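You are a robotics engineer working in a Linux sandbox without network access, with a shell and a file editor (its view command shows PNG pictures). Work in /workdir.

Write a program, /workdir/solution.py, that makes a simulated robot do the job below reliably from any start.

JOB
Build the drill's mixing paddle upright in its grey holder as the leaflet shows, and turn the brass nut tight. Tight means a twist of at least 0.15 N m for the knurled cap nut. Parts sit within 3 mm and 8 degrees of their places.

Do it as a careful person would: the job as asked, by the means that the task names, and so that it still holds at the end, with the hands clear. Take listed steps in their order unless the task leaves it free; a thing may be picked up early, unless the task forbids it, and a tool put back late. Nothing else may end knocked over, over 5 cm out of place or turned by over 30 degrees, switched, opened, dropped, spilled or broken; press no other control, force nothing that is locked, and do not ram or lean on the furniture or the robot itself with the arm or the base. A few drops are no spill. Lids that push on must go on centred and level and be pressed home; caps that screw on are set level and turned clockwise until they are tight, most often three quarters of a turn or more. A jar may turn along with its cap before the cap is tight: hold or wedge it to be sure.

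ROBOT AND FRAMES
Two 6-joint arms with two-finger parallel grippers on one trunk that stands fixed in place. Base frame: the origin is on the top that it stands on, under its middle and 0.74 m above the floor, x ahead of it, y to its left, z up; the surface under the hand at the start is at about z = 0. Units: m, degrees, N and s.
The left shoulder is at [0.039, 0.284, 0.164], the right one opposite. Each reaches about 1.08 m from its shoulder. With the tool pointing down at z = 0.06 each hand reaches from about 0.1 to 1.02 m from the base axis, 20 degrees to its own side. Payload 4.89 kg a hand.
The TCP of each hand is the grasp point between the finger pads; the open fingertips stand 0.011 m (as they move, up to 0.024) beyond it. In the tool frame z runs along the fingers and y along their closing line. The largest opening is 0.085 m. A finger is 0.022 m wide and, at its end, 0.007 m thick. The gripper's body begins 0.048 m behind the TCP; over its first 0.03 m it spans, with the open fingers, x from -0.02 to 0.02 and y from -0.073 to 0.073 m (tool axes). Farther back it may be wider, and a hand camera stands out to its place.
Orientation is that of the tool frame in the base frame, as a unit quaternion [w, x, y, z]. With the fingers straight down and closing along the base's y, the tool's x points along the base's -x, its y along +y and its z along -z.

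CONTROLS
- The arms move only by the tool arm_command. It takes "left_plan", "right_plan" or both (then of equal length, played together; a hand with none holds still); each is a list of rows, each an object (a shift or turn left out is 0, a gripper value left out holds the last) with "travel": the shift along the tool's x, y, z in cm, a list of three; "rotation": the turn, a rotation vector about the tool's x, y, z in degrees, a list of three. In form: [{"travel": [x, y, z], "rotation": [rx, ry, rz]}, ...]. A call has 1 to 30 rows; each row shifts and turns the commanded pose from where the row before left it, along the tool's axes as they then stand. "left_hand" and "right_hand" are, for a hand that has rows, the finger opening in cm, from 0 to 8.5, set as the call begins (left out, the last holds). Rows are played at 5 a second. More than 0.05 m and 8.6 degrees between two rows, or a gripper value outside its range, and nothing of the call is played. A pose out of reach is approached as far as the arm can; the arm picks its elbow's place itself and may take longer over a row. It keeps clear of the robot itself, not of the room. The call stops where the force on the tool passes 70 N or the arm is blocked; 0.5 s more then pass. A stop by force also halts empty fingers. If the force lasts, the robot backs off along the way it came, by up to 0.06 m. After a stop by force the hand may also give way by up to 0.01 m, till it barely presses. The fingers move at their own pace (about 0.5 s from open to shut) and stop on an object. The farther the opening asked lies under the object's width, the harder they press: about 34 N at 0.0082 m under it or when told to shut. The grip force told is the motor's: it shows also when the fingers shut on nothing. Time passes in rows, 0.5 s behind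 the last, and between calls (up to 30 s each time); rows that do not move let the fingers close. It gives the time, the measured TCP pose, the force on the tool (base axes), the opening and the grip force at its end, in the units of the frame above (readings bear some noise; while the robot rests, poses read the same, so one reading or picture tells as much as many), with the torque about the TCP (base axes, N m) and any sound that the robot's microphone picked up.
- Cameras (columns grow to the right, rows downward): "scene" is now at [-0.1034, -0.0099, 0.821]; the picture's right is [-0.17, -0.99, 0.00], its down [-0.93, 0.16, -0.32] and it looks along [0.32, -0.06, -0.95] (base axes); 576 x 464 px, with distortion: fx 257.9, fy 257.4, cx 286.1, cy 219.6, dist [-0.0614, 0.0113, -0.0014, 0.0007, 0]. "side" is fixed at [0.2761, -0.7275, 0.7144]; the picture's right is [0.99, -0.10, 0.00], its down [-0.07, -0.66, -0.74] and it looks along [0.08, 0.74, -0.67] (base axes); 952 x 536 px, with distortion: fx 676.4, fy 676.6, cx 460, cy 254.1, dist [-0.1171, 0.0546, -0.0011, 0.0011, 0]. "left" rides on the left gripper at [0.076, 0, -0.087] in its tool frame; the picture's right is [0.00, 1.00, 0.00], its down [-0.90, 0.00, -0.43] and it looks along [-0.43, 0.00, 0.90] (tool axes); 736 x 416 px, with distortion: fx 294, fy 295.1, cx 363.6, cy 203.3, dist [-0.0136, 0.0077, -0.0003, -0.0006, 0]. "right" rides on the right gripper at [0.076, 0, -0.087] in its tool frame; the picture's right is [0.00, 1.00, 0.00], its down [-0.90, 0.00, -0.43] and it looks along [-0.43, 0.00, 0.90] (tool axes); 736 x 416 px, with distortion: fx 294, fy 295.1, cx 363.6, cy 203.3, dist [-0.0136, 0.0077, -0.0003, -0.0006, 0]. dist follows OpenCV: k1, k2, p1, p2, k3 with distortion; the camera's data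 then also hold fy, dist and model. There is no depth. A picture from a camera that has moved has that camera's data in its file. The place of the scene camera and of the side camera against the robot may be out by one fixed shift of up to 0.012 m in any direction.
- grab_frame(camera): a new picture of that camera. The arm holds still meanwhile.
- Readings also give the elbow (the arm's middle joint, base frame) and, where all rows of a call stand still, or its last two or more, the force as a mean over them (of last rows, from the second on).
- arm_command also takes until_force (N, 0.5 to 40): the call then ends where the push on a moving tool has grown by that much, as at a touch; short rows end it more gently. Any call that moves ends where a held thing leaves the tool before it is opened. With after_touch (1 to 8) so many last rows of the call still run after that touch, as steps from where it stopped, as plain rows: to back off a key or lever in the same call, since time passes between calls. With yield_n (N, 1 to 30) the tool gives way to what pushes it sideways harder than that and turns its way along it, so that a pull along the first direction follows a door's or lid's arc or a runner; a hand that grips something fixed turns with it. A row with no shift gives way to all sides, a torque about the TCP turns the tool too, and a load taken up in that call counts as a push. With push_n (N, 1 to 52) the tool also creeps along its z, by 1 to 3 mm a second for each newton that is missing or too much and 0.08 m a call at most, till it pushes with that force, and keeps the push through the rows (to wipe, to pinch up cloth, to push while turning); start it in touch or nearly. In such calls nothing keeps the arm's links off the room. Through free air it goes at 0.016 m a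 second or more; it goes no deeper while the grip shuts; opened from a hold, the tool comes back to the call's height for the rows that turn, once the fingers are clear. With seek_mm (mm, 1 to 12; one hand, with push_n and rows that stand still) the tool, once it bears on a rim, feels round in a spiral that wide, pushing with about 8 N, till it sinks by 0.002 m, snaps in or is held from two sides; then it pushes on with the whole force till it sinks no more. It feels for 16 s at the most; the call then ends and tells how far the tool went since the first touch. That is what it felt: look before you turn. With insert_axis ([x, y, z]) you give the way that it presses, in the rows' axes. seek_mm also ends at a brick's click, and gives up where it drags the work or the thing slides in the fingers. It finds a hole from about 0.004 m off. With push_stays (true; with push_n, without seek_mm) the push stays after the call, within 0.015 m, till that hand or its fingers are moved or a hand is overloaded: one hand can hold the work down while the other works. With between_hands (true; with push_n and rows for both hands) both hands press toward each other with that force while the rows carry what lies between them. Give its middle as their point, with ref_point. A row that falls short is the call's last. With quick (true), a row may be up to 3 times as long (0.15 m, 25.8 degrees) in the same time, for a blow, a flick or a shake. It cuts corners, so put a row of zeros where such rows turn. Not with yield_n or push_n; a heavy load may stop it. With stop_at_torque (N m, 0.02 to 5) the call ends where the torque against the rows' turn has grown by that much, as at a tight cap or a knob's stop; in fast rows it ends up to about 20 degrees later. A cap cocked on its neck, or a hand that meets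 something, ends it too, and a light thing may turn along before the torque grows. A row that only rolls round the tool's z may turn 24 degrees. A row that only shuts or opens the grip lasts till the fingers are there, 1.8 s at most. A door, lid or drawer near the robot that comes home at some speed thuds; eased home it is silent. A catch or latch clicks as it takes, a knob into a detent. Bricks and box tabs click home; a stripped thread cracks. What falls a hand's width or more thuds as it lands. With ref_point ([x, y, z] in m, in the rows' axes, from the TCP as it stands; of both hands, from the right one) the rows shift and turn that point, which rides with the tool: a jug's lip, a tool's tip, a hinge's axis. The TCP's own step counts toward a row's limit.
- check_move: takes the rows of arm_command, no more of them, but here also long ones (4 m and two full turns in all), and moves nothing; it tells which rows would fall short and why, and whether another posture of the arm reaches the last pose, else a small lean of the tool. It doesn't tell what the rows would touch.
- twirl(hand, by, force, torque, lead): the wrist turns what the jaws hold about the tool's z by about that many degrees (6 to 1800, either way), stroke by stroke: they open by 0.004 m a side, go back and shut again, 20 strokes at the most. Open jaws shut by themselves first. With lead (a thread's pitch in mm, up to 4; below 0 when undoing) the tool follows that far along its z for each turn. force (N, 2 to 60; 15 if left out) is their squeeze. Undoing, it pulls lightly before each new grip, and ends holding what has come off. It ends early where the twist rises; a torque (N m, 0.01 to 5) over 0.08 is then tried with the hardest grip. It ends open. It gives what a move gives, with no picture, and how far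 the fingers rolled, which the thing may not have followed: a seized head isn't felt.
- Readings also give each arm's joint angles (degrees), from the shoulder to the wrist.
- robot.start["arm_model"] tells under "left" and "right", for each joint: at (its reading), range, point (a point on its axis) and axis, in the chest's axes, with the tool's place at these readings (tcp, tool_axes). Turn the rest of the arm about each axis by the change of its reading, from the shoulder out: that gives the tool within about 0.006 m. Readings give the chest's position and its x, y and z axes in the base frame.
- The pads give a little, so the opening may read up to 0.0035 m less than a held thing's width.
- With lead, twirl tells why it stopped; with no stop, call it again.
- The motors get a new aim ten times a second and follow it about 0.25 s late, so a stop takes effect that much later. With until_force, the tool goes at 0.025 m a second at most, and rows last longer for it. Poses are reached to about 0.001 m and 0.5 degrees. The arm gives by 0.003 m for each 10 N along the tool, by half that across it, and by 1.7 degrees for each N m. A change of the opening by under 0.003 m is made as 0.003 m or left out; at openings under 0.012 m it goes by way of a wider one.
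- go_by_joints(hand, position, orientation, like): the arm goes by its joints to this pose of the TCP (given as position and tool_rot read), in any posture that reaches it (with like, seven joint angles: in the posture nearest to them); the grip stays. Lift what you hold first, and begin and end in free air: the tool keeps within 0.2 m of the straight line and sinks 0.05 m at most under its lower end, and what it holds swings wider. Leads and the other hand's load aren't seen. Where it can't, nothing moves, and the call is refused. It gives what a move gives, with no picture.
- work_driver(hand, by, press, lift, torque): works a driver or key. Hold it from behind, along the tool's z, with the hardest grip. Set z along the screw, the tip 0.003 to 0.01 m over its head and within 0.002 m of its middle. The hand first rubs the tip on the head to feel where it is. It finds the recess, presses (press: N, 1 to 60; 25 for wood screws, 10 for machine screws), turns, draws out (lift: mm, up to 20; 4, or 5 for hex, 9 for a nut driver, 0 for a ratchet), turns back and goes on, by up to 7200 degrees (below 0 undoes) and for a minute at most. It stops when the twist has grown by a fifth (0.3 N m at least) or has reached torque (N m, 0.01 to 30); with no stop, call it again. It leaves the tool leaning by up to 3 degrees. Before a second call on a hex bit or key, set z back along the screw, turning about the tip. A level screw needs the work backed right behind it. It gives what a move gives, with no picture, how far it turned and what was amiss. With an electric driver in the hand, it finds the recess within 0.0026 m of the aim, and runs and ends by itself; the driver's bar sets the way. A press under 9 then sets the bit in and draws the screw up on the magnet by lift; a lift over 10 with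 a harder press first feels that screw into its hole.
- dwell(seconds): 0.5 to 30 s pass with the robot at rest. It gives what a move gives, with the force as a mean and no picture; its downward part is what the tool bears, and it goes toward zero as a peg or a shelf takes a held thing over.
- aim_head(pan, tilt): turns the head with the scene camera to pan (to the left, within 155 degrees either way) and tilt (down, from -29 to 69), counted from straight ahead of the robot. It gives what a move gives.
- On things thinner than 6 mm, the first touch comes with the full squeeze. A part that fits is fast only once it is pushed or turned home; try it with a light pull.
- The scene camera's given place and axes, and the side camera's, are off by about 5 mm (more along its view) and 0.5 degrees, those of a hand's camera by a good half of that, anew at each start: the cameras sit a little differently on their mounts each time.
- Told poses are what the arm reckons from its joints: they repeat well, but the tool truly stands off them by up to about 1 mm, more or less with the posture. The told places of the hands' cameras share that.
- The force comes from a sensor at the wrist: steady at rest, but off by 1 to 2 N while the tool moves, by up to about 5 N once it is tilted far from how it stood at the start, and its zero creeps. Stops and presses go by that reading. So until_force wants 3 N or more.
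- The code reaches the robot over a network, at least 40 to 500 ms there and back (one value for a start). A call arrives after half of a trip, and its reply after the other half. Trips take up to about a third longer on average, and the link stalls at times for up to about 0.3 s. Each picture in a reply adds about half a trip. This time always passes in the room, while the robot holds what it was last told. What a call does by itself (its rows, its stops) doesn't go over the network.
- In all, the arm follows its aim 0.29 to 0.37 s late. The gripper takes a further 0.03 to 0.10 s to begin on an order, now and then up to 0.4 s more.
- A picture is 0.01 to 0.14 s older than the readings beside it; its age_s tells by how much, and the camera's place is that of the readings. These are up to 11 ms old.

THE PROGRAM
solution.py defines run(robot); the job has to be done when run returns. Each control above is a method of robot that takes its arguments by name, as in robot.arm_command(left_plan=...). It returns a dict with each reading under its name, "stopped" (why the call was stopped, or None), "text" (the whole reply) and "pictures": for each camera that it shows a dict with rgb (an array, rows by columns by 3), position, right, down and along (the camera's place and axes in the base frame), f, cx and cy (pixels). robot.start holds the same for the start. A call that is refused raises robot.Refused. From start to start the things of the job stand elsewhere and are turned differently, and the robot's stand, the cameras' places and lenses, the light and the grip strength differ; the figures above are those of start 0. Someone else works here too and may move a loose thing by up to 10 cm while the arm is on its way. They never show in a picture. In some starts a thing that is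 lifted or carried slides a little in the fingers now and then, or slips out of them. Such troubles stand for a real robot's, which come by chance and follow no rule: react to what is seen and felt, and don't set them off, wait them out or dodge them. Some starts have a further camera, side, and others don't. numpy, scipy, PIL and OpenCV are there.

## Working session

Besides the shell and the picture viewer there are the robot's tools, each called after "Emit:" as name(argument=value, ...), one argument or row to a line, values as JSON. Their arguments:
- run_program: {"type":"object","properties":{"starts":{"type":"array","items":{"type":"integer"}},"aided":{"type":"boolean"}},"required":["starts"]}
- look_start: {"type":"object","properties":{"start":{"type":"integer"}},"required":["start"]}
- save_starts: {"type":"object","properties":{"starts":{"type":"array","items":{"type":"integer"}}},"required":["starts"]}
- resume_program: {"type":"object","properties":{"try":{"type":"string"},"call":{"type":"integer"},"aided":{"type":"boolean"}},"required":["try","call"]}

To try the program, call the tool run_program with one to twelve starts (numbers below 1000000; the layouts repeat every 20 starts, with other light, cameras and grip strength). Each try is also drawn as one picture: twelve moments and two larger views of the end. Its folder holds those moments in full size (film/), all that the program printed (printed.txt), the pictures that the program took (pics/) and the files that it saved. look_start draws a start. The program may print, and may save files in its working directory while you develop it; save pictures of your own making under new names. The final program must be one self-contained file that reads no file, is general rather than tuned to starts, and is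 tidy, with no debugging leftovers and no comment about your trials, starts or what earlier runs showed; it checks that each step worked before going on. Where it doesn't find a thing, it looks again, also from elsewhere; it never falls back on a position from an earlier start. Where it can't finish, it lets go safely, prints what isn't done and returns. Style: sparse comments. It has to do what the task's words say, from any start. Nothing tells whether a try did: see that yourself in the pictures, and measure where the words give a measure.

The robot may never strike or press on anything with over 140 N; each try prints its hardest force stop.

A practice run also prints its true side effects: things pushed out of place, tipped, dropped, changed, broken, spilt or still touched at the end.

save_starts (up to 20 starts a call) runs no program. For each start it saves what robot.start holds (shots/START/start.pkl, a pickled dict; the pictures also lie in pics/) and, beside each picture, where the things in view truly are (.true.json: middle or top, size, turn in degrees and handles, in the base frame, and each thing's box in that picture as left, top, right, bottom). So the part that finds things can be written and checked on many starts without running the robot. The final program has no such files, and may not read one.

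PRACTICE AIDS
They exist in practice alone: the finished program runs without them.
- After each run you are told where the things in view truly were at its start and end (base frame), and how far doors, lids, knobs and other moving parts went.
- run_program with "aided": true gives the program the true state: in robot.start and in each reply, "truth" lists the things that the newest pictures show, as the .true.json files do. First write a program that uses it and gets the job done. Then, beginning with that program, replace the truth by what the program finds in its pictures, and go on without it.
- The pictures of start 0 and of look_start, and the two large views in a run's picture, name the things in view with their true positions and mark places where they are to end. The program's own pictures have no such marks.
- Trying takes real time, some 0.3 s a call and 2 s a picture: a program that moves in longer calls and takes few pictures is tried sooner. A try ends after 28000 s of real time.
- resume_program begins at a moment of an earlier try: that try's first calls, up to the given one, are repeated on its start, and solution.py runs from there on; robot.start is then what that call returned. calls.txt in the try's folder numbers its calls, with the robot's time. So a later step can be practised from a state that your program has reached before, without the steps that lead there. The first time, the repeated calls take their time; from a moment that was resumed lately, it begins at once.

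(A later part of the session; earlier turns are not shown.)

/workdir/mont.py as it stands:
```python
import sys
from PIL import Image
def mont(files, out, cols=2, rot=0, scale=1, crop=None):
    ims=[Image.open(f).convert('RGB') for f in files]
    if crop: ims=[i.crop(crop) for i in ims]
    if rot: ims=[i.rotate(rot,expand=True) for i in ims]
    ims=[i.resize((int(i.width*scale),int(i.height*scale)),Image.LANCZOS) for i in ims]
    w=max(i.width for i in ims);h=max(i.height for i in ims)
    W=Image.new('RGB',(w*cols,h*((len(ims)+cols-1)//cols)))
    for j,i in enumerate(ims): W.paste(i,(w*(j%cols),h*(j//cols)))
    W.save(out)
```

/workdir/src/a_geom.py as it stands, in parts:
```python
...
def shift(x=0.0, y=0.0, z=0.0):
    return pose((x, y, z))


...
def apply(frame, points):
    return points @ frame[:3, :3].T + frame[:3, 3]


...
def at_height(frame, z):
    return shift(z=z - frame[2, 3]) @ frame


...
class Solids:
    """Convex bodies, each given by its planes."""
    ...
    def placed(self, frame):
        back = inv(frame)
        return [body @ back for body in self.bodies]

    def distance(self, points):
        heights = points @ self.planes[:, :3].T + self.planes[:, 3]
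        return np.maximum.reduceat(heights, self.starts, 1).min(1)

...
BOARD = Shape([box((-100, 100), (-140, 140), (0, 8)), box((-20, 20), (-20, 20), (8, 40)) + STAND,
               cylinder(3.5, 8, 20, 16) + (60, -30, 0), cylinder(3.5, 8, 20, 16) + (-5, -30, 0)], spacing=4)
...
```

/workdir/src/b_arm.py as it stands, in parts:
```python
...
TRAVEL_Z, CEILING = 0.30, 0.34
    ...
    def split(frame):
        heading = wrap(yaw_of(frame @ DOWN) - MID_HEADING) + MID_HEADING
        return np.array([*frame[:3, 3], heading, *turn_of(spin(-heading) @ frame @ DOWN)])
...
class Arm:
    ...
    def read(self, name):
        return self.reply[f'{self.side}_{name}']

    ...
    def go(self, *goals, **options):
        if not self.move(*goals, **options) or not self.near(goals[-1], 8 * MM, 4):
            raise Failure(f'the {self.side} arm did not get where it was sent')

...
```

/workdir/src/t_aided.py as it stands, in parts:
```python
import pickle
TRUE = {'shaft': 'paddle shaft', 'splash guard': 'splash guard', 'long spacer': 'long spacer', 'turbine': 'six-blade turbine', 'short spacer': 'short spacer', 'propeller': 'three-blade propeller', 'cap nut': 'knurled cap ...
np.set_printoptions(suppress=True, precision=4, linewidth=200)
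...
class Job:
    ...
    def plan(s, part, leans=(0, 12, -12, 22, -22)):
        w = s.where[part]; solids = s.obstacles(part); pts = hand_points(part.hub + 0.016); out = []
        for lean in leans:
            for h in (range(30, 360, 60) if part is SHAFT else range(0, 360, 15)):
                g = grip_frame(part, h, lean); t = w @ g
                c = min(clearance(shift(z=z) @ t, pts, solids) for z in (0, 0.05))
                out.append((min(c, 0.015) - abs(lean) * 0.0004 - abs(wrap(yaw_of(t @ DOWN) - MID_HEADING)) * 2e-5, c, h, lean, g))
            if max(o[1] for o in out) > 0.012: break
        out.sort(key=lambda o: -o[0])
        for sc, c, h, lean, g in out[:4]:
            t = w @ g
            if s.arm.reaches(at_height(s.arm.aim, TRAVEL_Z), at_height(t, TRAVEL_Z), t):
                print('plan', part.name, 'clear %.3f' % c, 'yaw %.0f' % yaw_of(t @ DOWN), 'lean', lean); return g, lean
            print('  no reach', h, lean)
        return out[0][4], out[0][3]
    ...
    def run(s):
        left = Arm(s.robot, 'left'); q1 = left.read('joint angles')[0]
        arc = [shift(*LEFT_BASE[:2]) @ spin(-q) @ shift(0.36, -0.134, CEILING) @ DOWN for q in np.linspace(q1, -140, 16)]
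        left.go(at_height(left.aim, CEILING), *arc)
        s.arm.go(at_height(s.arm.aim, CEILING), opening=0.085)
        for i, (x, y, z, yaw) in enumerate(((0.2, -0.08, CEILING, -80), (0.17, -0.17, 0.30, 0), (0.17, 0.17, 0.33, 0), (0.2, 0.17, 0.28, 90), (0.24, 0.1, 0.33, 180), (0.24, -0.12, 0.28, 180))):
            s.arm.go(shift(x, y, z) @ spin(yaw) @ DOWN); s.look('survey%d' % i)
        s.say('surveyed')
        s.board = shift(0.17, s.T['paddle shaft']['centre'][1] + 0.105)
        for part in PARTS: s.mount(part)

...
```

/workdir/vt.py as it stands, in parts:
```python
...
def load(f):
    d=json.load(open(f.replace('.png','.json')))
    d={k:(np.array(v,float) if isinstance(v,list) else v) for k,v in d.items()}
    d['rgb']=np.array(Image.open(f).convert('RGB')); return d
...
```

View /workdir/v/a.png

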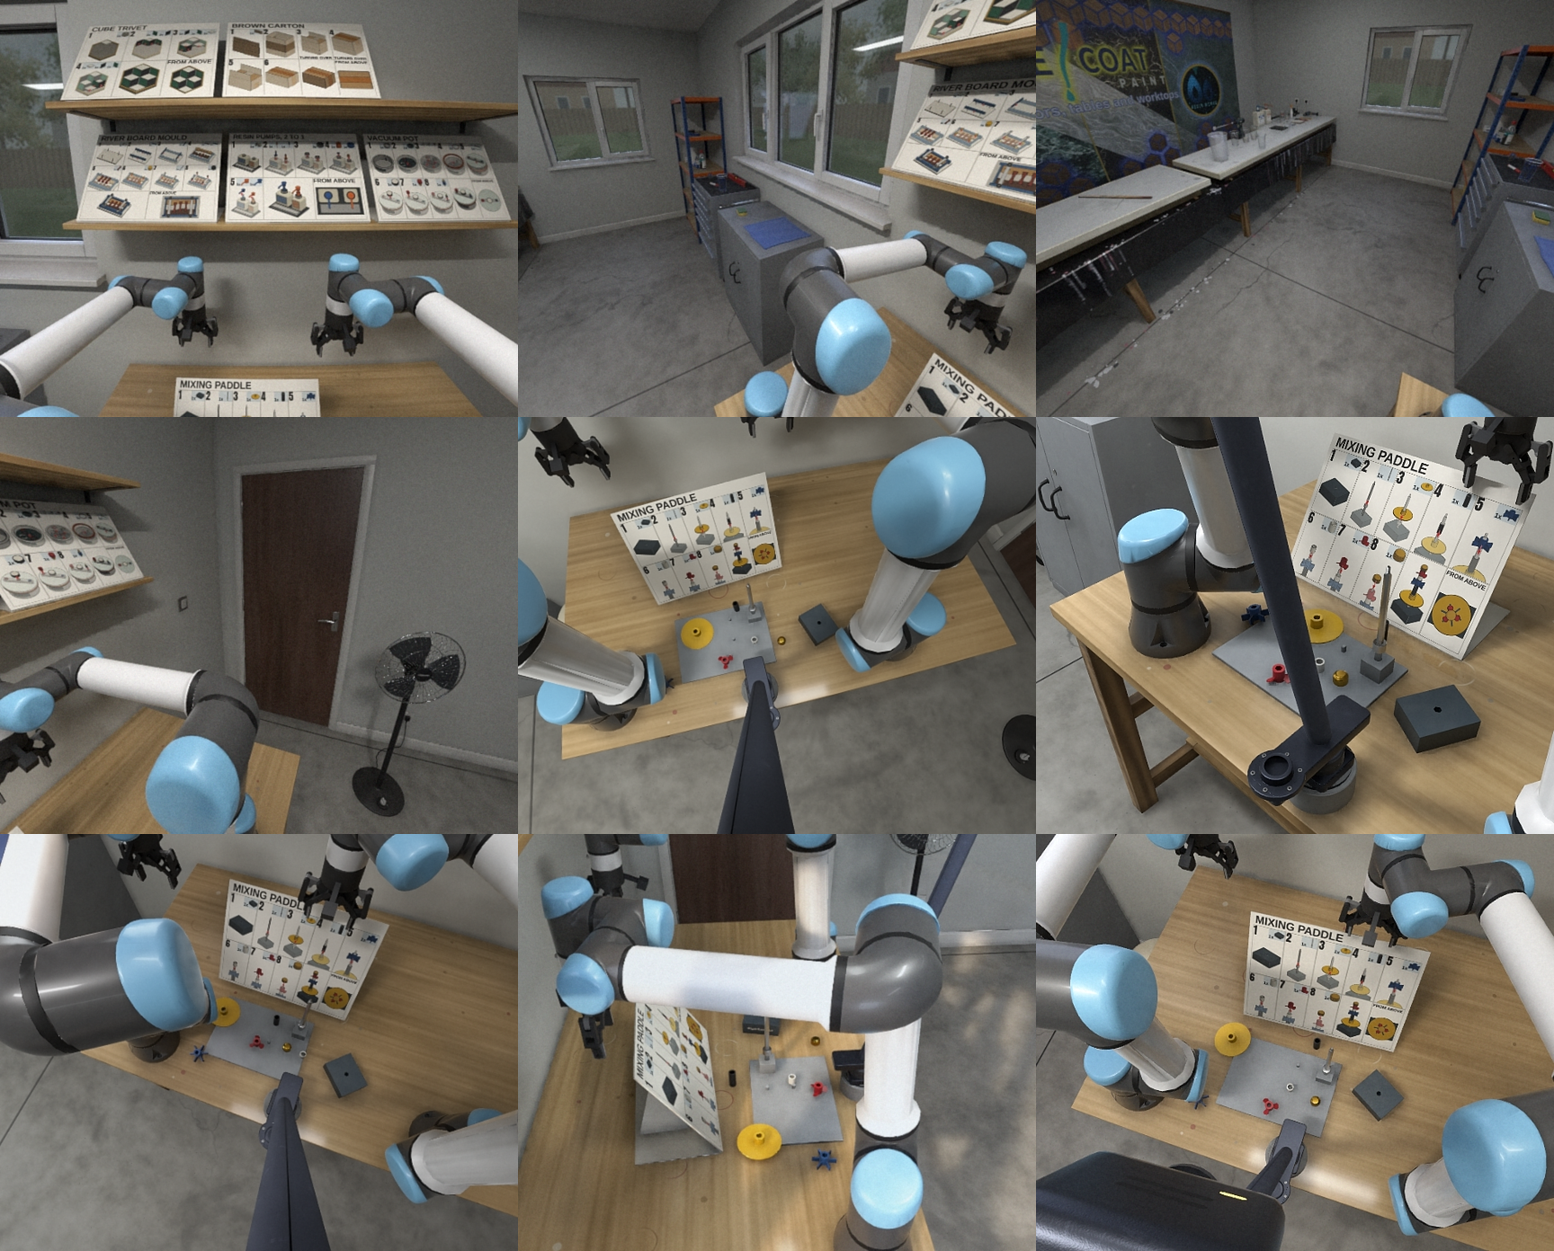

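```bash
cd /workdir/src && python - <<'E'
s=open('t_aided.py').read()
s=s.replace("left.go(at_height(left.aim, CEILING), *arc)","left.go(at_height(left.aim, CEILING), *arc, arc[-1] @ shift(x=-0.26))")
s=s.replace("import pickle\n","import pickle, builtins\nLOG = open('log.txt', 'w')\ndef print(*a):\n    builtins.print(*a, file=LOG, flush=True)\n    if a[0] in ('FAIL', 'DROPPED'): builtins.print(*a)\n",1)
s=s.replace("""        for lean in leans:
            for h in""","""        slab = Solids(BOARD.solids.placed(s.board)[:1])
        for lean in leans:
            for h in""")
s=s.replace("                out.append((min(c","                if slab.distance(apply(t, pts)).min() < 0.001: c -= 0.02\n                out.append((min(c")
open('t_aided.py','w').write(s)
E
cat a_geom.py b_arm.py t_aided.py > ../solution.py
```

```text
(no output)
```

Emit:
run_program(
  starts=[2,4,5,7,8,9,10,12,13,14,15,16],
  aided=true,
)

```text
start 2: the program ran to its end; ended at 197 s after 135 calls; force stops 0; side effects: mx nut is still touched; picture: runs/012_start2/film.png
truly, at the start (base frame, m): paddle holder middle [0.147, -0.213, 0.019], turned 17.0 degrees; paddle shaft middle [0.225, -0.03, 0.114], turned -90.0 degrees; splash guard middle [0.21, 0.15, 0.019], turned -90.0 degrees; long spacer middle [0.26, 0.017, 0.031], turned -177.0 degrees; six-blade turbine middle [0.079, 0.264, 0.012], turned 177.0 degrees; short spacer middle [0.145, -0.015, 0.018], turned 106.0 degrees; three-blade propeller middle [0.105, 0.077, 0.02], turned -70.0 degrees; knurled cap nut middle [0.128, -0.094, 0.009], turned -45.0 degrees; paddle leaflet middle [0.452, 0.061, 0.133], turned -84.0 degrees
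truly, at the end (base frame, m): paddle holder middle [0.147, -0.213, 0.019], turned 17.0 degrees; paddle shaft middle [0.147, -0.214, 0.111], turned -103.0 degrees; splash guard middle [0.147, -0.214, 0.084], turned -88.0 degrees; long spacer middle [0.147, -0.214, 0.118], turned -177.0 degrees; six-blade turbine middle [0.147, -0.214, 0.152], turned -163.0 degrees; short spacer middle [0.147, -0.213, 0.174], turned 137.0 degrees; three-blade propeller middle [0.15, -0.212, 0.196], turned 17.0 degrees; knurled cap nut middle [0.129, -0.094, 0.05], turned -44.0 degrees; paddle parts board middle [0.17, 0.075, 0.02], turned -90.0 degrees; paddle leaflet middle [0.452, 0.061, 0.133], turned -84.0 degrees

start 4: the program ran to its end; ended at 200 s after 135 calls; force stops 0; side effects: mx nut is still touched; picture: runs/012_start4/film.png
truly, at the start (base frame, m): paddle holder middle [0.179, -0.195, 0.019], turned -72.0 degrees; paddle shaft middle [0.225, -0.03, 0.114], turned -90.0 degrees; splash guard middle [0.203, 0.212, 0.019], turned 146.0 degrees; long spacer middle [0.23, 0.045, 0.031], turned -90.0 degrees; six-blade turbine middle [0.041, 0.177, 0.012], turned -147.0 degrees; short spacer middle [0.105, 0.015, 0.018], turned -174.0 degrees; three-blade propeller middle [0.177, 0.086, 0.02], turned 104.0 degrees; knurled cap nut middle [0.171, 0.002, 0.017], turned 100.0 degrees; paddle leaflet middle [0.456, 0.052, 0.133], turned -102.0 degrees
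truly, at the end (base frame, m): paddle holder middle [0.179, -0.195, 0.019], turned -72.0 degrees; paddle shaft middle [0.179, -0.195, 0.111], turned -72.0 degrees; splash guard middle [0.179, -0.195, 0.084], turned 138.0 degrees; long spacer middle [0.179, -0.195, 0.118], turned -87.0 degrees; six-blade turbine middle [0.179, -0.195, 0.152], turned -132.0 degrees; short spacer middle [0.179, -0.195, 0.174], turned -147.0 degrees; three-blade propeller middle [0.176, -0.194, 0.196], turned 168.0 degrees; knurled cap nut middle [0.17, 0.001, 0.057], turned 100.0 degrees; paddle parts board middle [0.17, 0.075, 0.02], turned -90.0 degrees; paddle leaflet middle [0.456, 0.052, 0.133], turned -102.0 degrees

start 5: the program ran to its end; ended at 166 s after 115 calls; force stops 0; side effects: mx guard is still touched; picture: runs/012_start5/film.png
truly, at the start (base frame, m): paddle holder middle [0.145, -0.183, 0.019], turned 19.0 degrees; paddle shaft middle [0.225, -0.03, 0.114], turned -90.0 degrees; splash guard middle [0.254, 0.143, 0.019], turned 93.0 degrees; long spacer middle [0.248, 0.02, 0.031], turned -54.0 degrees; six-blade turbine middle [0.066, 0.27, 0.012], turned 133.0 degrees; short spacer middle [0.111, -0.102, 0.01], turned 163.0 degrees; three-blade propeller middle [0.131, 0.07, 0.02], turned 100.0 degrees; knurled cap nut middle [0.093, 0.017, 0.017], turned -18.0 degrees; paddle leaflet middle [0.459, 0.066, 0.133], turned -97.0 degrees
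truly, at the end (base frame, m): paddle holder middle [0.145, -0.183, 0.019], turned 19.0 degrees; paddle shaft middle [0.146, -0.183, 0.111], turned -102.0 degrees; splash guard middle [0.146, -0.183, 0.085], turned 95.0 degrees; long spacer middle [0.145, -0.183, 0.118], turned -68.0 degrees; six-blade turbine middle [0.146, -0.182, 0.153], turned 74.0 degrees; short spacer middle [0.111, -0.102, 0.01], turned 163.0 degrees; three-blade propeller middle [0.131, 0.07, 0.02], turned 100.0 degrees; knurled cap nut middle [0.093, 0.017, 0.017], turned -18.0 degrees; paddle parts board middle [0.17, 0.075, 0.02], turned -90.0 degrees; paddle leaflet middle [0.459, 0.066, 0.133], turned -97.0 degrees
FAIL pick

start 7: the program ran to its end; ended at 234 s after 136 calls; force stops 0; side effects: mx nut is still touched; picture: runs/012_start7/film.png
truly, at the start (base frame, m): paddle holder middle [0.198, -0.061, 0.019], turned 150.0 degrees; paddle shaft middle [0.225, 0.07, 0.114], turned -90.0 degrees; splash guard middle [0.249, 0.225, 0.019], turned 101.0 degrees; long spacer middle [0.306, 0.117, 0.023], turned 136.0 degrees; six-blade turbine middle [0.193, 0.331, 0.017], turned -155.0 degrees; short spacer middle [0.165, 0.145, 0.018], turned -90.0 degrees; three-blade propeller middle [0.105, 0.177, 0.02], turned -70.0 degrees; knurled cap nut middle [0.168, 0.101, 0.017], turned -58.0 degrees; paddle leaflet middle [0.446, 0.192, 0.133], turned -90.0 degrees; paddle parts board middle [0.17, 0.175, 0.02], turned -90.0 degrees
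truly, at the end (base frame, m): paddle holder middle [0.198, -0.061, 0.019], turned 150.0 degrees; paddle shaft middle [0.198, -0.061, 0.111], turned -90.0 degrees; splash guard middle [0.198, -0.061, 0.084], turned 97.0 degrees; long spacer middle [0.198, -0.061, 0.118], turned 141.0 degrees; six-blade turbine middle [0.198, -0.061, 0.152], turned 150.0 degrees; short spacer middle [0.197, -0.061, 0.174], turned -105.0 degrees; three-blade propeller middle [0.198, -0.065, 0.196], turned -90.0 degrees; knurled cap nut middle [0.168, 0.101, 0.057], turned -58.0 degrees; paddle parts board middle [0.17, 0.175, 0.02], turned -90.0 degrees; paddle leaflet middle [0.446, 0.192, 0.133], turned -90.0 degrees

start 8: the program ran to its end; ended at 112 s after 86 calls; force stops 0; side effects: none; picture: runs/012_start8/film.png
truly, at the start (base frame, m): paddle holder middle [0.19, -0.189, 0.019], turned 100.0 degrees; paddle shaft middle [0.225, -0.03, 0.114], turned -90.0 degrees; splash guard middle [0.21, 0.268, 0.011], turned 2.0 degrees; long spacer middle [0.23, 0.045, 0.031], turned -90.0 degrees; six-blade turbine middle [0.057, 0.154, 0.017], turned 161.0 degrees; short spacer middle [0.167, -0.013, 0.018], turned -91.0 degrees; three-blade propeller middle [0.105, 0.077, 0.02], turned -70.0 degrees; knurled cap nut middle [0.14, 0.023, 0.017], turned 5.0 degrees; paddle leaflet middle [0.454, 0.023, 0.133], turned -95.0 degrees
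truly, at the end (base frame, m): paddle holder middle [0.19, -0.189, 0.019], turned 100.0 degrees; paddle shaft middle [0.19, -0.189, 0.111], turned -80.0 degrees; splash guard middle [0.19, -0.188, 0.084], turned 11.0 degrees; long spacer middle [0.19, -0.189, 0.118], turned -79.0 degrees; six-blade turbine middle [-0.016, 0.156, 0.012], turned 166.0 degrees; short spacer middle [0.167, -0.013, 0.018], turned -91.0 degrees; three-blade propeller middle [0.105, 0.077, 0.02], turned -70.0 degrees; knurled cap nut middle [0.14, 0.023, 0.017], turned 5.0 degrees; paddle parts board middle [0.17, 0.075, 0.02], turned -90.0 degrees
FAIL the right arm did not get where it was sent

start 9: the program ran to its end; ended at 223 s after 138 calls; force stops 0; side effects: mx nut is still touched; picture: runs/012_start9/film.png
truly, at the start (base frame, m): paddle holder middle [0.141, -0.137, 0.019], turned 42.0 degrees; paddle shaft middle [0.225, 0.02, 0.114], turned -90.0 degrees; splash guard middle [0.211, 0.257, 0.019], turned 15.0 degrees; long spacer middle [0.23, 0.095, 0.031], turned -90.0 degrees; six-blade turbine middle [0.061, 0.275, 0.017], turned 171.0 degrees; short spacer middle [0.159, -0.009, 0.018], turned 131.0 degrees; three-blade propeller middle [0.148, 0.124, 0.02], turned -105.0 degrees; knurled cap nut middle [0.166, 0.04, 0.017], turned -164.0 degrees; paddle leaflet middle [0.412, 0.11, 0.133], turned -91.0 degrees; paddle parts board middle [0.17, 0.125, 0.02], turned -90.0 degrees
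truly, at the end (base frame, m): paddle holder middle [0.141, -0.137, 0.019], turned 42.0 degrees; paddle shaft middle [0.142, -0.138, 0.111], turned -78.0 degrees; splash guard middle [0.141, -0.138, 0.084], turned 11.0 degrees; long spacer middle [0.141, -0.137, 0.118], turned -94.0 degrees; six-blade turbine middle [0.142, -0.137, 0.152], turned 161.0 degrees; short spacer middle [0.141, -0.137, 0.174], turned 132.0 degrees; three-blade propeller middle [0.142, -0.141, 0.196], turned -77.0 degrees; knurled cap nut middle [0.166, 0.04, 0.057], turned -164.0 degrees; paddle parts board middle [0.17, 0.125, 0.02], turned -90.0 degrees; paddle leaflet middle [0.412, 0.11, 0.133], turned -91.0 degrees

start 10: the program ran to its end; ended at 212 s after 139 calls; force stops 0; side effects: mx nut is still touched; picture: runs/012_start10/film.png
truly, at the start (base frame, m): paddle holder middle [0.194, -0.179, 0.019], turned -106.0 degrees; paddle shaft middle [0.225, -0.03, 0.114], turned -90.0 degrees; splash guard middle [0.243, 0.146, 0.019], turned -11.0 degrees; long spacer middle [0.23, 0.045, 0.031], turned -90.0 degrees; six-blade turbine middle [0.101, 0.243, 0.012], turned -126.0 degrees; short spacer middle [0.165, 0.045, 0.018], turned -90.0 degrees; three-blade propeller middle [0.105, 0.077, 0.02], turned -70.0 degrees; knurled cap nut middle [0.143, -0.009, 0.017], turned 70.0 degrees; paddle leaflet middle [0.439, 0.074, 0.133], turned -84.0 degrees
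truly, at the end (base frame, m): paddle holder middle [0.194, -0.179, 0.019], turned -106.0 degrees; paddle shaft middle [0.194, -0.179, 0.111], turned -106.0 degrees; splash guard middle [0.194, -0.179, 0.084], turned -16.0 degrees; long spacer middle [0.194, -0.179, 0.118], turned -90.0 degrees; six-blade turbine middle [0.194, -0.179, 0.152], turned -106.0 degrees; short spacer middle [0.194, -0.179, 0.174], turned -91.0 degrees; three-blade propeller middle [0.197, -0.178, 0.196], turned 14.0 degrees; knurled cap nut middle [0.142, -0.009, 0.057], turned 70.0 degrees; paddle parts board middle [0.17, 0.075, 0.02], turned -90.0 degrees; paddle leaflet middle [0.439, 0.074, 0.133], turned -84.0 degrees

start 12: the program ran to its end; ended at 193 s after 138 calls; force stops 0; side effects: mx nut is still touched; picture: runs/012_start12/film.png
truly, at the start (base frame, m): paddle holder middle [0.208, -0.154, 0.019], turned -117.0 degrees; paddle shaft middle [0.225, -0.03, 0.114], turned -90.0 degrees; splash guard middle [0.236, 0.173, 0.019], turned -120.0 degrees; long spacer middle [0.223, 0.018, 0.031], turned 85.0 degrees; six-blade turbine middle [0.098, 0.198, 0.02], turned 93.0 degrees; short spacer middle [0.123, -0.148, 0.01], turned -6.0 degrees; three-blade propeller middle [0.105, 0.077, 0.02], turned -70.0 degrees; knurled cap nut middle [0.103, 0.019, 0.017], turned 26.0 degrees; paddle leaflet middle [0.455, 0.053, 0.133], turned -79.0 degrees
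truly, at the end (base frame, m): paddle holder middle [0.208, -0.154, 0.019], turned -117.0 degrees; paddle shaft middle [0.208, -0.154, 0.111], turned -117.0 degrees; splash guard middle [0.208, -0.154, 0.084], turned -117.0 degrees; long spacer middle [0.208, -0.154, 0.118], turned 48.0 degrees; six-blade turbine middle [0.208, -0.154, 0.152], turned 123.0 degrees; short spacer middle [0.208, -0.154, 0.174], turned 64.0 degrees; three-blade propeller middle [0.206, -0.157, 0.196], turned -117.0 degrees; knurled cap nut middle [0.102, 0.018, 0.057], turned 26.0 degrees; paddle parts board middle [0.17, 0.075, 0.02], turned -90.0 degrees; paddle leaflet middle [0.455, 0.053, 0.133], turned -79.0 degrees

start 13: the program ran to its end; ended at 180 s after 141 calls; force stops 0; side effects: mx nut is still touched; picture: runs/012_start13/film.png
truly, at the start (base frame, m): paddle holder middle [0.161, -0.178, 0.019], turned -9.0 degrees; paddle shaft middle [0.225, -0.03, 0.114], turned -90.0 degrees; splash guard middle [0.165, 0.178, 0.019], turned -90.0 degrees; long spacer middle [0.243, 0.012, 0.031], turned 133.0 degrees; six-blade turbine middle [0.054, 0.257, 0.012], turned -166.0 degrees; short spacer middle [0.165, 0.045, 0.018], turned -90.0 degrees; three-blade propeller middle [0.105, 0.077, 0.02], turned -70.0 degrees; knurled cap nut middle [0.155, -0.024, 0.017], turned -81.0 degrees; paddle leaflet middle [0.41, 0.053, 0.133], turned -88.0 degrees
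truly, at the end (base frame, m): paddle holder middle [0.161, -0.178, 0.019], turned -9.0 degrees; paddle shaft middle [0.161, -0.178, 0.111], turned -69.0 degrees; splash guard middle [0.161, -0.178, 0.084], turned -84.0 degrees; long spacer middle [0.161, -0.178, 0.118], turned 111.0 degrees; six-blade turbine middle [0.161, -0.178, 0.152], turned 171.0 degrees; short spacer middle [0.161, -0.178, 0.174], turned -84.0 degrees; three-blade propeller middle [0.164, -0.178, 0.196], turned -9.0 degrees; knurled cap nut middle [0.155, -0.023, 0.057], turned -82.0 degrees; paddle parts board middle [0.17, 0.075, 0.02], turned -90.0 degrees; paddle leaflet middle [0.41, 0.053, 0.133], turned -88.0 degrees

start 14: the program ran to its end; ended at 103 s after 64 calls; force stops 0; side effects: none; picture: runs/012_start14/film.png
truly, at the start (base frame, m): paddle holder middle [0.224, -0.19, 0.019], turned -28.0 degrees; paddle shaft middle [0.225, -0.03, 0.114], turned -90.0 degrees; splash guard middle [0.24, 0.139, 0.019], turned 20.0 degrees; long spacer middle [0.264, 0.017, 0.031], turned -162.0 degrees; six-blade turbine middle [0.074, 0.169, 0.02], turned -78.0 degrees; short spacer middle [0.158, -0.005, 0.018], turned -166.0 degrees; three-blade propeller middle [0.095, 0.077, 0.02], turned -94.0 degrees; knurled cap nut middle [0.151, -0.058, 0.017], turned -118.0 degrees; paddle leaflet middle [0.459, 0.029, 0.133], turned -94.0 degrees
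truly, at the end (base frame, m): paddle holder middle [0.224, -0.19, 0.019], turned -28.0 degrees; paddle shaft middle [0.224, -0.191, 0.111], turned -88.0 degrees; splash guard middle [0.224, -0.191, 0.084], turned 19.0 degrees; long spacer middle [0.342, 0.105, 0.009], turned -7.0 degrees; six-blade turbine middle [0.074, 0.169, 0.02], turned -78.0 degrees; short spacer middle [0.158, -0.005, 0.018], turned -166.0 degrees; three-blade propeller middle [0.095, 0.077, 0.02], turned -94.0 degrees; knurled cap nut middle [0.151, -0.058, 0.017], turned -118.0 degrees; paddle leaflet middle [0.459, 0.029, 0.133], turned -94.0 degrees; paddle parts board middle [0.17, 0.075, 0.02], turned -90.0 degrees
FAIL the right arm did not get where it was sent

start 15: the program ran to its end; ended at 217 s after 147 calls; force stops 0; side effects: mx nut is still touched; picture: runs/012_start15/film.png
truly, at the start (base frame, m): paddle holder middle [0.224, -0.261, 0.019], turned 167.0 degrees; paddle shaft middle [0.225, -0.08, 0.114], turned -90.0 degrees; splash guard middle [0.26, 0.154, 0.019], turned -90.0 degrees; long spacer middle [0.315, -0.036, 0.023], turned 92.0 degrees; six-blade turbine middle [0.122, 0.215, 0.012], turned -131.0 degrees; short spacer middle [0.167, -0.025, 0.018], turned -149.0 degrees; three-blade propeller middle [0.104, 0.013, 0.02], turned -176.0 degrees; knurled cap nut middle [0.086, -0.174, 0.009], turned 126.0 degrees; paddle leaflet middle [0.458, -0.026, 0.133], turned -85.0 degrees
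truly, at the end (base frame, m): paddle holder middle [0.224, -0.261, 0.019], turned 167.0 degrees; paddle shaft middle [0.224, -0.261, 0.111], turned -73.0 degrees; splash guard middle [0.224, -0.261, 0.084], turned -88.0 degrees; long spacer middle [0.225, -0.261, 0.118], turned 92.0 degrees; six-blade turbine middle [0.224, -0.261, 0.152], turned -133.0 degrees; short spacer middle [0.224, -0.261, 0.174], turned 152.0 degrees; three-blade propeller middle [0.221, -0.26, 0.196], turned 166.0 degrees; knurled cap nut middle [0.086, -0.174, 0.049], turned 126.0 degrees; paddle parts board middle [0.17, 0.025, 0.02], turned -90.0 degrees; paddle leaflet middle [0.458, -0.026, 0.133], turned -85.0 degrees

start 16: the program ran to its end; ended at 191 s after 140 calls; force stops 0; side effects: mx nut is still touched; picture: runs/012_start16/film.png
truly, at the start (base frame, m): paddle holder middle [0.167, -0.164, 0.019], turned 10.0 degrees; paddle shaft middle [0.225, -0.03, 0.114], turned -90.0 degrees; splash guard middle [0.221, 0.223, 0.018], turned -107.0 degrees; long spacer middle [0.23, 0.045, 0.031], turned -90.0 degrees; six-blade turbine middle [0.09, 0.224, 0.018], turned -50.0 degrees; short spacer middle [0.08, -0.136, 0.01], turned -82.0 degrees; three-blade propeller middle [0.105, 0.077, 0.02], turned -70.0 degrees; knurled cap nut middle [0.149, -0.031, 0.017], turned -69.0 degrees; paddle leaflet middle [0.411, 0.091, 0.133], turned -89.0 degrees
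truly, at the end (base frame, m): paddle holder middle [0.167, -0.164, 0.019], turned 10.0 degrees; paddle shaft middle [0.167, -0.164, 0.111], turned -111.0 degrees; splash guard middle [0.167, -0.164, 0.084], turned -113.0 degrees; long spacer middle [0.167, -0.164, 0.118], turned -77.0 degrees; six-blade turbine middle [0.167, -0.164, 0.152], turned -51.0 degrees; short spacer middle [0.167, -0.164, 0.174], turned -20.0 degrees; three-blade propeller middle [0.171, -0.163, 0.196], turned 10.0 degrees; knurled cap nut middle [0.148, -0.031, 0.057], turned -69.0 degrees; paddle parts board middle [0.17, 0.075, 0.02], turned -90.0 degrees; paddle leaflet middle [0.411, 0.091, 0.133], turned -89.0 degrees
```

```bash
cd /workdir; for d in runs/012*; do echo == $d; python - $d <<'E'
import sys,re
for l in open(sys.argv[1]+'/log.txt'):
    m=re.match(r'   held (.*) offset \[(.*)\] yaw (\S+) tilt (\d+)',l)
    if m:
        o=[float(v) for v in m[2].split()]
        if max(map(abs,o))>1.7 or abs(float(m[3]))>2 or int(m[4])>1: print(l.rstrip())
    elif re.match('plan',l):
        if 'lean 0' not in l: print(l.rstrip())
    elif not re.match('down|shut|lifted|open|over|in t|   after|   bottom|surv',l): print(l.rstrip()[:200])
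E
done
```

```text
== runs/012_start10
plan short spacer clear 0.014 yaw 45 lean 12
plan cap nut clear 0.003 yaw 55 lean 22
nut needs staging
== runs/012_start12
plan long spacer clear 0.013 yaw 85 lean 12
plan short spacer clear 0.010 yaw -21 lean -22
plan propeller clear 0.022 yaw 50 lean 12
plan cap nut clear 0.004 yaw 41 lean 22
nut needs staging
== runs/012_start13
plan short spacer clear 0.014 yaw 45 lean 12
plan cap nut clear 0.008 yaw 84 lean 22
nut needs staging
== runs/012_start14
   held shaft offset [-0.8  1.   2.2] yaw 0.1 tilt 0
   held splash guard offset [-0.6  0.1 -0.7] yaw 4.9 tilt 0
plan long spacer clear 0.020 yaw 48 lean 12
FAIL the right arm did not get where it was sent
fail t 102.6 [ 0.2429 -0.1015  0.2944] F [-0.5, 1.0, -0.1] M [-0.17, -0.04, 0.02] op 0.0 ['heard: thud', 'stopped in row 9 (right hand): the held thing left the tool; the commanded pose is now the mea
== runs/012_start15
STUCK
seek t 58.9 [ 0.2269 -0.2599  0.1865] F [-0.6, -0.7, 1.2] M [0.03, 0.02, 0.02] op 0.0099 ['the right tool went since the first touch: [0.0034, -0.0004, -0.0322]', 'stopped in row 2 (right hand): it sa
in2 t 60.1 [ 0.2267 -0.26    0.1867] F [-0.2, -0.5, -1.5] M [0.02, 0.01, 0.02] op 0.0099 ["stopped in row 1 (right hand): the force on the tool changed by as much as was asked; the commanded pose now 
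   held long spacer offset [-0.1  0.5 -2.1] yaw -0.1 tilt 0
   held turbine offset [ 0.2  0.7 -0.6] yaw -10.1 tilt 0
plan short spacer clear 0.010 yaw 106 lean 12
plan propeller clear 0.018 yaw 4 lean 12
plan cap nut clear 0.010 yaw -39 lean -22
nut needs staging
== runs/012_start16
   held splash guard offset [-0.3 -0.2 -0.6] yaw -1.0 tilt 5
   held splash guard offset [-0.6 -0.7  0.3] yaw -1.4 tilt 5
   held turbine offset [-1.6  0.   0. ] yaw 4.0 tilt 14
   held turbine offset [-1.5 -0.4 -0.1] yaw 3.0 tilt 14
STUCK
seek t 125.6 [ 0.1653 -0.1635  0.2352] F [0.2, 0.2, 0.3] M [0.09, -0.04, 0.01] op 0.0208 ['the right tool went since the first touch: [-0.0003, 0.0004, -0.0068]', 'stopped in row 2 (right hand): it sa
in2 t 126.6 [ 0.1656 -0.163   0.2348] F [0.3, 0.5, -0.7] M [0.09, 0.01, 0.01] op 0.0208 ["stopped in row 2 (right hand): the force on the tool changed by as much as was asked; the commanded pose now l
plan short spacer clear 0.007 yaw -22 lean -12
plan cap nut clear 0.010 yaw 6 lean 22
nut needs staging
== runs/012_start2
plan short spacer clear 0.017 yaw 16 lean 12
plan cap nut clear -0.003 yaw 75 lean 22
nut needs staging
== runs/012_start4
plan short spacer clear 0.013 yaw 21 lean 22
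plan cap nut clear 0.007 yaw 100 lean 22
nut needs staging
== runs/012_start5
plan short spacer clear -0.000 yaw -17 lean 12
plan short spacer clear -0.001 yaw -17 lean 12
plan short spacer clear -0.001 yaw -17 lean 12
plan short spacer clear -0.000 yaw -17 lean 12
FAIL pick
fail t 165.4 [ 0.1163 -0.1027  0.0557] F [-2.1, 1.4, 2.6] M [-0.15, -0.14, -0.08] op 0.0347 ["stopped in row 7 (right hand): the force on the tool changed by as much as was asked; the commanded pose n
== runs/012_start7
   held turbine offset [-0.9  1.  -0.5] yaw 0.0 tilt 11
   held turbine offset [-0.2  1.7  0.1] yaw -0.2 tilt 11
STUCK
seek t 159.3 [ 0.1965 -0.0644  0.2293] F [1.4, 1.4, 8.4] M [0.1, -0.15, -0.01] op 0.0203 ['the right tool went since the first touch: [-0.0013, -0.0035, -0.0085]']
in2 t 160.7 [ 0.1957 -0.0648  0.2284] F [0.7, 0.7, -1.7] M [0.16, -0.16, -0.02] op 0.0203 ["stopped in row 2 (right hand): the force on the tool changed by as much as was asked; the commanded pose now
plan short spacer clear 0.013 yaw 75 lean 12
plan cap nut clear 0.014 yaw 122 lean 22
nut needs staging
== runs/012_start8
MOVED turbine [0.057 0.154 0.005] {'name': 'six-blade turbine', 'centre': [0.04, 0.154, 0.015], 'size': [0.054, 0.048, 0.024], 'yaw': 160.0, 'tilt': 8, 'foot_top_z': [-0.001, 0.032]}
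MOVED turbine [0.04  0.154 0.003] {'name': 'six-blade turbine', 'centre': [-0.016, 0.156, 0.012], 'size': [0.054, 0.048, 0.024], 'yaw': 166.0, 'tilt': 0, 'foot_top_z': [0.0, 0.024]}
right hand would fall short: row 3 (row 3: the arm would meet the robot's body; short by 0.162 m and 0.0 degrees; no clear posture reaches the last pose from here; it does with the tool turned by [-10
  no reach 240 0
right hand would fall short: row 3 (row 3: the arm would meet the robot's body; short by 0.162 m and 0.0 degrees; no clear posture reaches the last pose from here; it does with the tool turned by [-7.
  no reach 255 0
right hand would fall short: row 3 (row 3: the arm would meet the robot's body; short by 0.162 m and 0.0 degrees; no clear posture reaches the last pose from here; it does with the tool turned by [-13
  no reach 225 0
right hand would fall short: row 3 (row 3: the arm would meet the robot's body; short by 0.162 m and 0.0 degrees; no clear posture reaches the last pose from here; it does with the tool turned by [-13
  no reach 270 0
FAIL the right arm did not get where it was sent
fail t 111.5 [-0.0165  0.1565  0.2004] F [-0.6, 0.5, 0.7] M [-0.07, -0.07, 0.01] op 0.0372 ["right hand out of reach, approached as far as the arm can: row 4 (row 4: the arm would meet the robot's bod
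== runs/012_start9
   held splash guard offset [-0.7  0.2 -0.3] yaw -3.9 tilt 0
   held turbine offset [1.  0.5 5. ] yaw -7.0 tilt 0
   held turbine offset [2.  0.3 4.4] yaw -6.4 tilt 0
plan short spacer clear 0.008 yaw 41 lean 12
   held propeller offset [ 0.2 -0.9 -2.4] yaw 0.0 tilt 4
STUCK
seek t 202.5 [ 0.1418 -0.138   0.2204] F [-0.6, 0.6, 1.3] M [-0.03, -0.05, 0.0] op 0.0204 ['the right tool went since the first touch: [0.0, -0.0004, -0.0049]', 'stopped in row 2 (right hand): it sank
in2 t 203.8 [ 0.1418 -0.1379  0.2204] F [-0.1, 0.3, 1.0] M [-0.02, 0.02, 0.0] op 0.0204 ["stopped in row 1 (right hand): the force on the tool changed by as much as was asked; the commanded pose now l
plan cap nut clear 0.011 yaw -14 lean 12
nut needs staging
```

```bash
cd /workdir && sed -n 40,50p runs/007_start0/printed.txt | cut -c1-330; ls runs/012_start14/film; python -c "
from mont import mont
import glob
f=sorted(glob.glob('runs/012_start14/film/*'))
mont(['runs/007_start0/pics/160_right.png','runs/007_start0/pics/154_side.png',f[-1],f[-2]],'v/a.png',2,scale=0.8)
"
```

```text
go t 176.6 [0.1373 0.064  0.0467] err [-2.7 -1.   0.2] [0.  0.2 0.3] F [0.6, -0.1, 0.5] M [-0.01, 0.09, 0.0] op 0.0208 34.1 []
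go t 178.7 [0.1371 0.0639 0.0766] err [-2.9 -1.1  0.1] [0.  0.2 0.3] F [-0.1, 0.4, 0.0] M [-0.07, -0.02, -0.01] op 0.0208 33.9 []
go t 182.3 [ 0.2064 -0.2113  0.2608] err [-0.6 -0.3  0.3] [-0.1  0.2  0.2] F [-0.4, 0.2, -0.5] M [-0.05, -0.04, 0.0] op 0.0208 34.0 []
go t 186.7 [ 0.2064 -0.2112  0.22  ] err [-0.6 -0.2  0.5] [0.  0.3 0.2] F [0.3, 0.1, -0.6] M [-0.05, 0.04, 0.0] op 0.0208 33.6 []
{'name': 'three-blade propeller', 'centre': [0.21, -0.213, 0.194], 'size': [0.039, 0.044, 0.024], 'yaw': -41.0, 'tilt': 0, 'foot_top_z': [0.181, 0.206]} {'name': 'paddle shaft', 'centre': [0.207, -0.211, 0.111], 'size': [0.022, 0.022, 0.213], 'yaw': -101.0, 'tilt': 0, 'foot_top_z': [0.005, 0.218]}
go t 189.8 [ 0.2065 -0.2112  0.22  ] err [-0.5 -0.2  0.5] [0.  0.3 0.2] F [0.3, 0.0, -0.5] M [-0.02, 0.04, 0.01] op 0.0336 0.1 []
{'name': 'three-blade propeller', 'centre': [0.209, -0.213, 0.172], 'size': [0.039, 0.044, 0.024], 'yaw': -39.0, 'tilt': 0, 'foot_top_z': [0.16, 0.184]} {'name': 'paddle shaft', 'centre': [0.207, -0.211, 0.111], 'size': [0.022, 0.022, 0.213], 'yaw': -101.0, 'tilt': 0, 'foot_top_z': [0.005, 0.218]}
go t 194.6 [ 0.1512 -0.0564  0.0864] err [-1.8 -0.4  0.4] [0.  0.3 0.2] F [0.5, 0.2, 0.5] M [-0.04, 0.05, -0.01] op 0.0416 0.1 []
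go t 197.7 [ 0.1516 -0.0545  0.0534] err [-1.4  1.5 19.9] [0.  0.3 0.2] F [0.4, 0.0, -0.7] M [-0.03, 0.06, 0.0] op 0.0416 0.0 ['the right forearm leant on something, up to 29 N', 'stops so far: 1', 'stopped in row 2 (right hand): the arm was blocked (forearm on something outside); the commanded pose is now the measured one']
go t 199.5 [ 0.1517 -0.0544  0.0534] err [0.1 0.1 0. ] [0. 0. 0.] F [0.4, 0.3, -0.7] M [-0.06, 0.07, -0.01] op 0.0 27.8 ['stops so far: 1']
go t 201.7 [ 0.1513 -0.0545  0.0836] err [-0.3  0.   0.2] [0. 0. 0.] F [0.4, 0.1, -0.2] M [-0.03, 0.07, -0.01] op 0.0 27.9 ['stops so far: 1']
00_0s.png
01_7s.png
02_21s.png
03_28s.png
04_43s.png
05_49s.png
06_62s.png
07_68s.png
08_83s.png
09_90s.png
10_103s.png
11_103s.png
```

View /workdir/v/a.png

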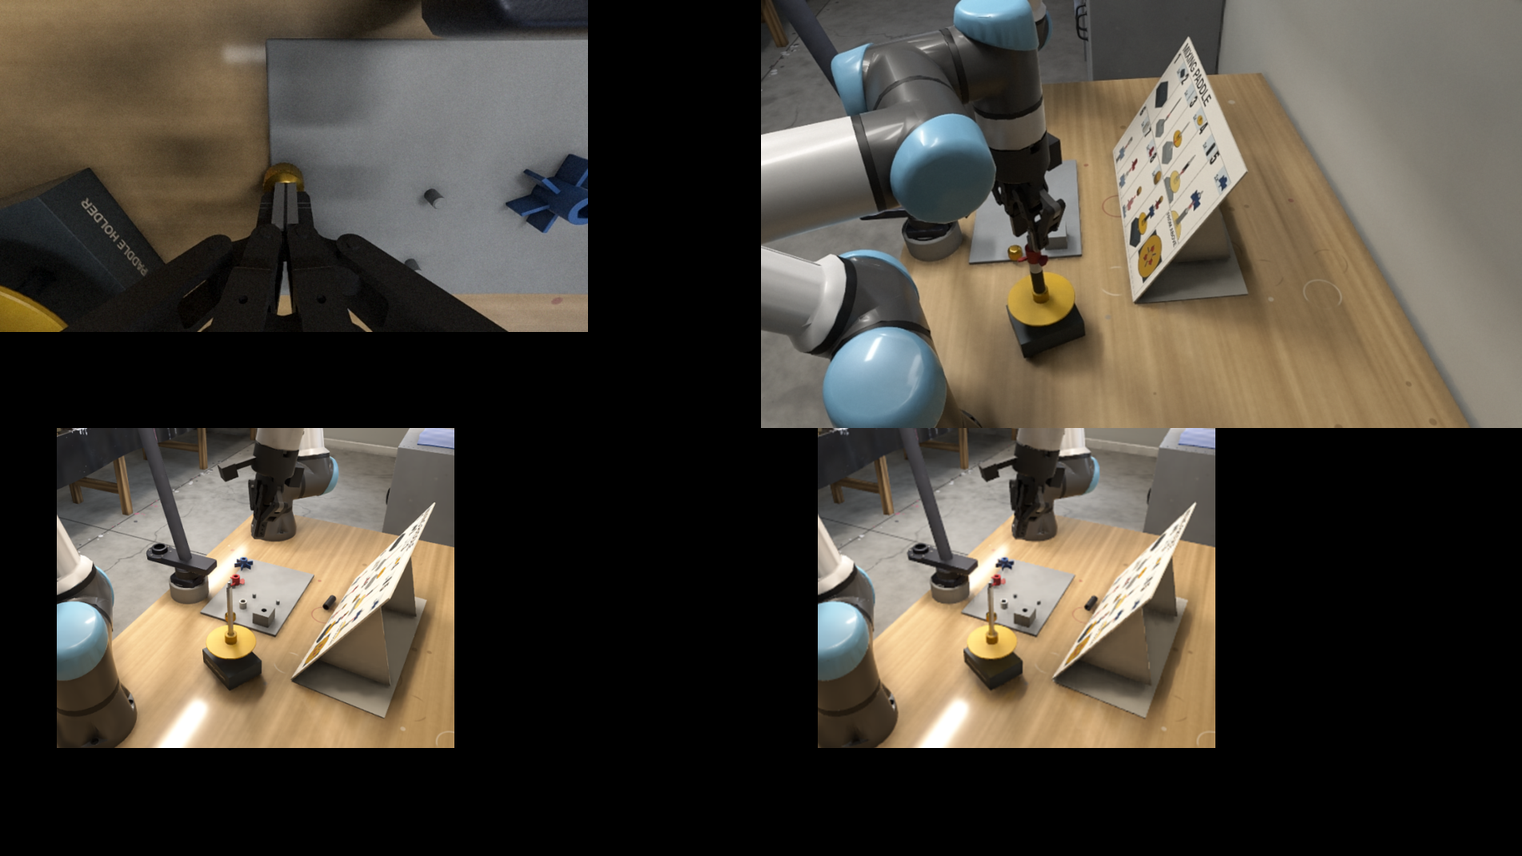

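```bash
cd /workdir && cat > data.py <<'E'
import glob, pickle, json, numpy as np
from PIL import Image
def run(d):
    L=pickle.load(open(d+'/log.pkl','rb')); F=[f for f in sorted(glob.glob(d+'/pics/*_right.png'),key=lambda f:int(f.split('/')[-1].split('_')[0])) if '/000_' not in f]
    for l,f in zip(L,F): l['file']=f; l['T']={t['name']:t for t in l['truth'] or []}
    return L
def pic(f):
    d=json.load(open(f.replace('.png','.json'))); d['rgb']=np.array(Image.open(f).convert('RGB')); return d
def runs():
    best={}
    for d in sorted(glob.glob('runs/01[012]_start*')): best[int(d.split('start')[1])]=d
    return dict(sorted(best.items()))
def get(L,tag): return [l for l in L if l['tag']==tag]
E
python -c "
import data
from mont import mont
R=data.runs(); print(R.keys())
mont([data.get(data.run(d),'survey%d'%(i%6))[0]['file'] for i,d in enumerate(R.values())],'v/a.png',3,scale=0.72)
"
```

```text
dict_keys([1, 2, 3, 4, 5, 6, 7, 8, 9, 10, 11, 12, 13, 14, 15, 16])
```

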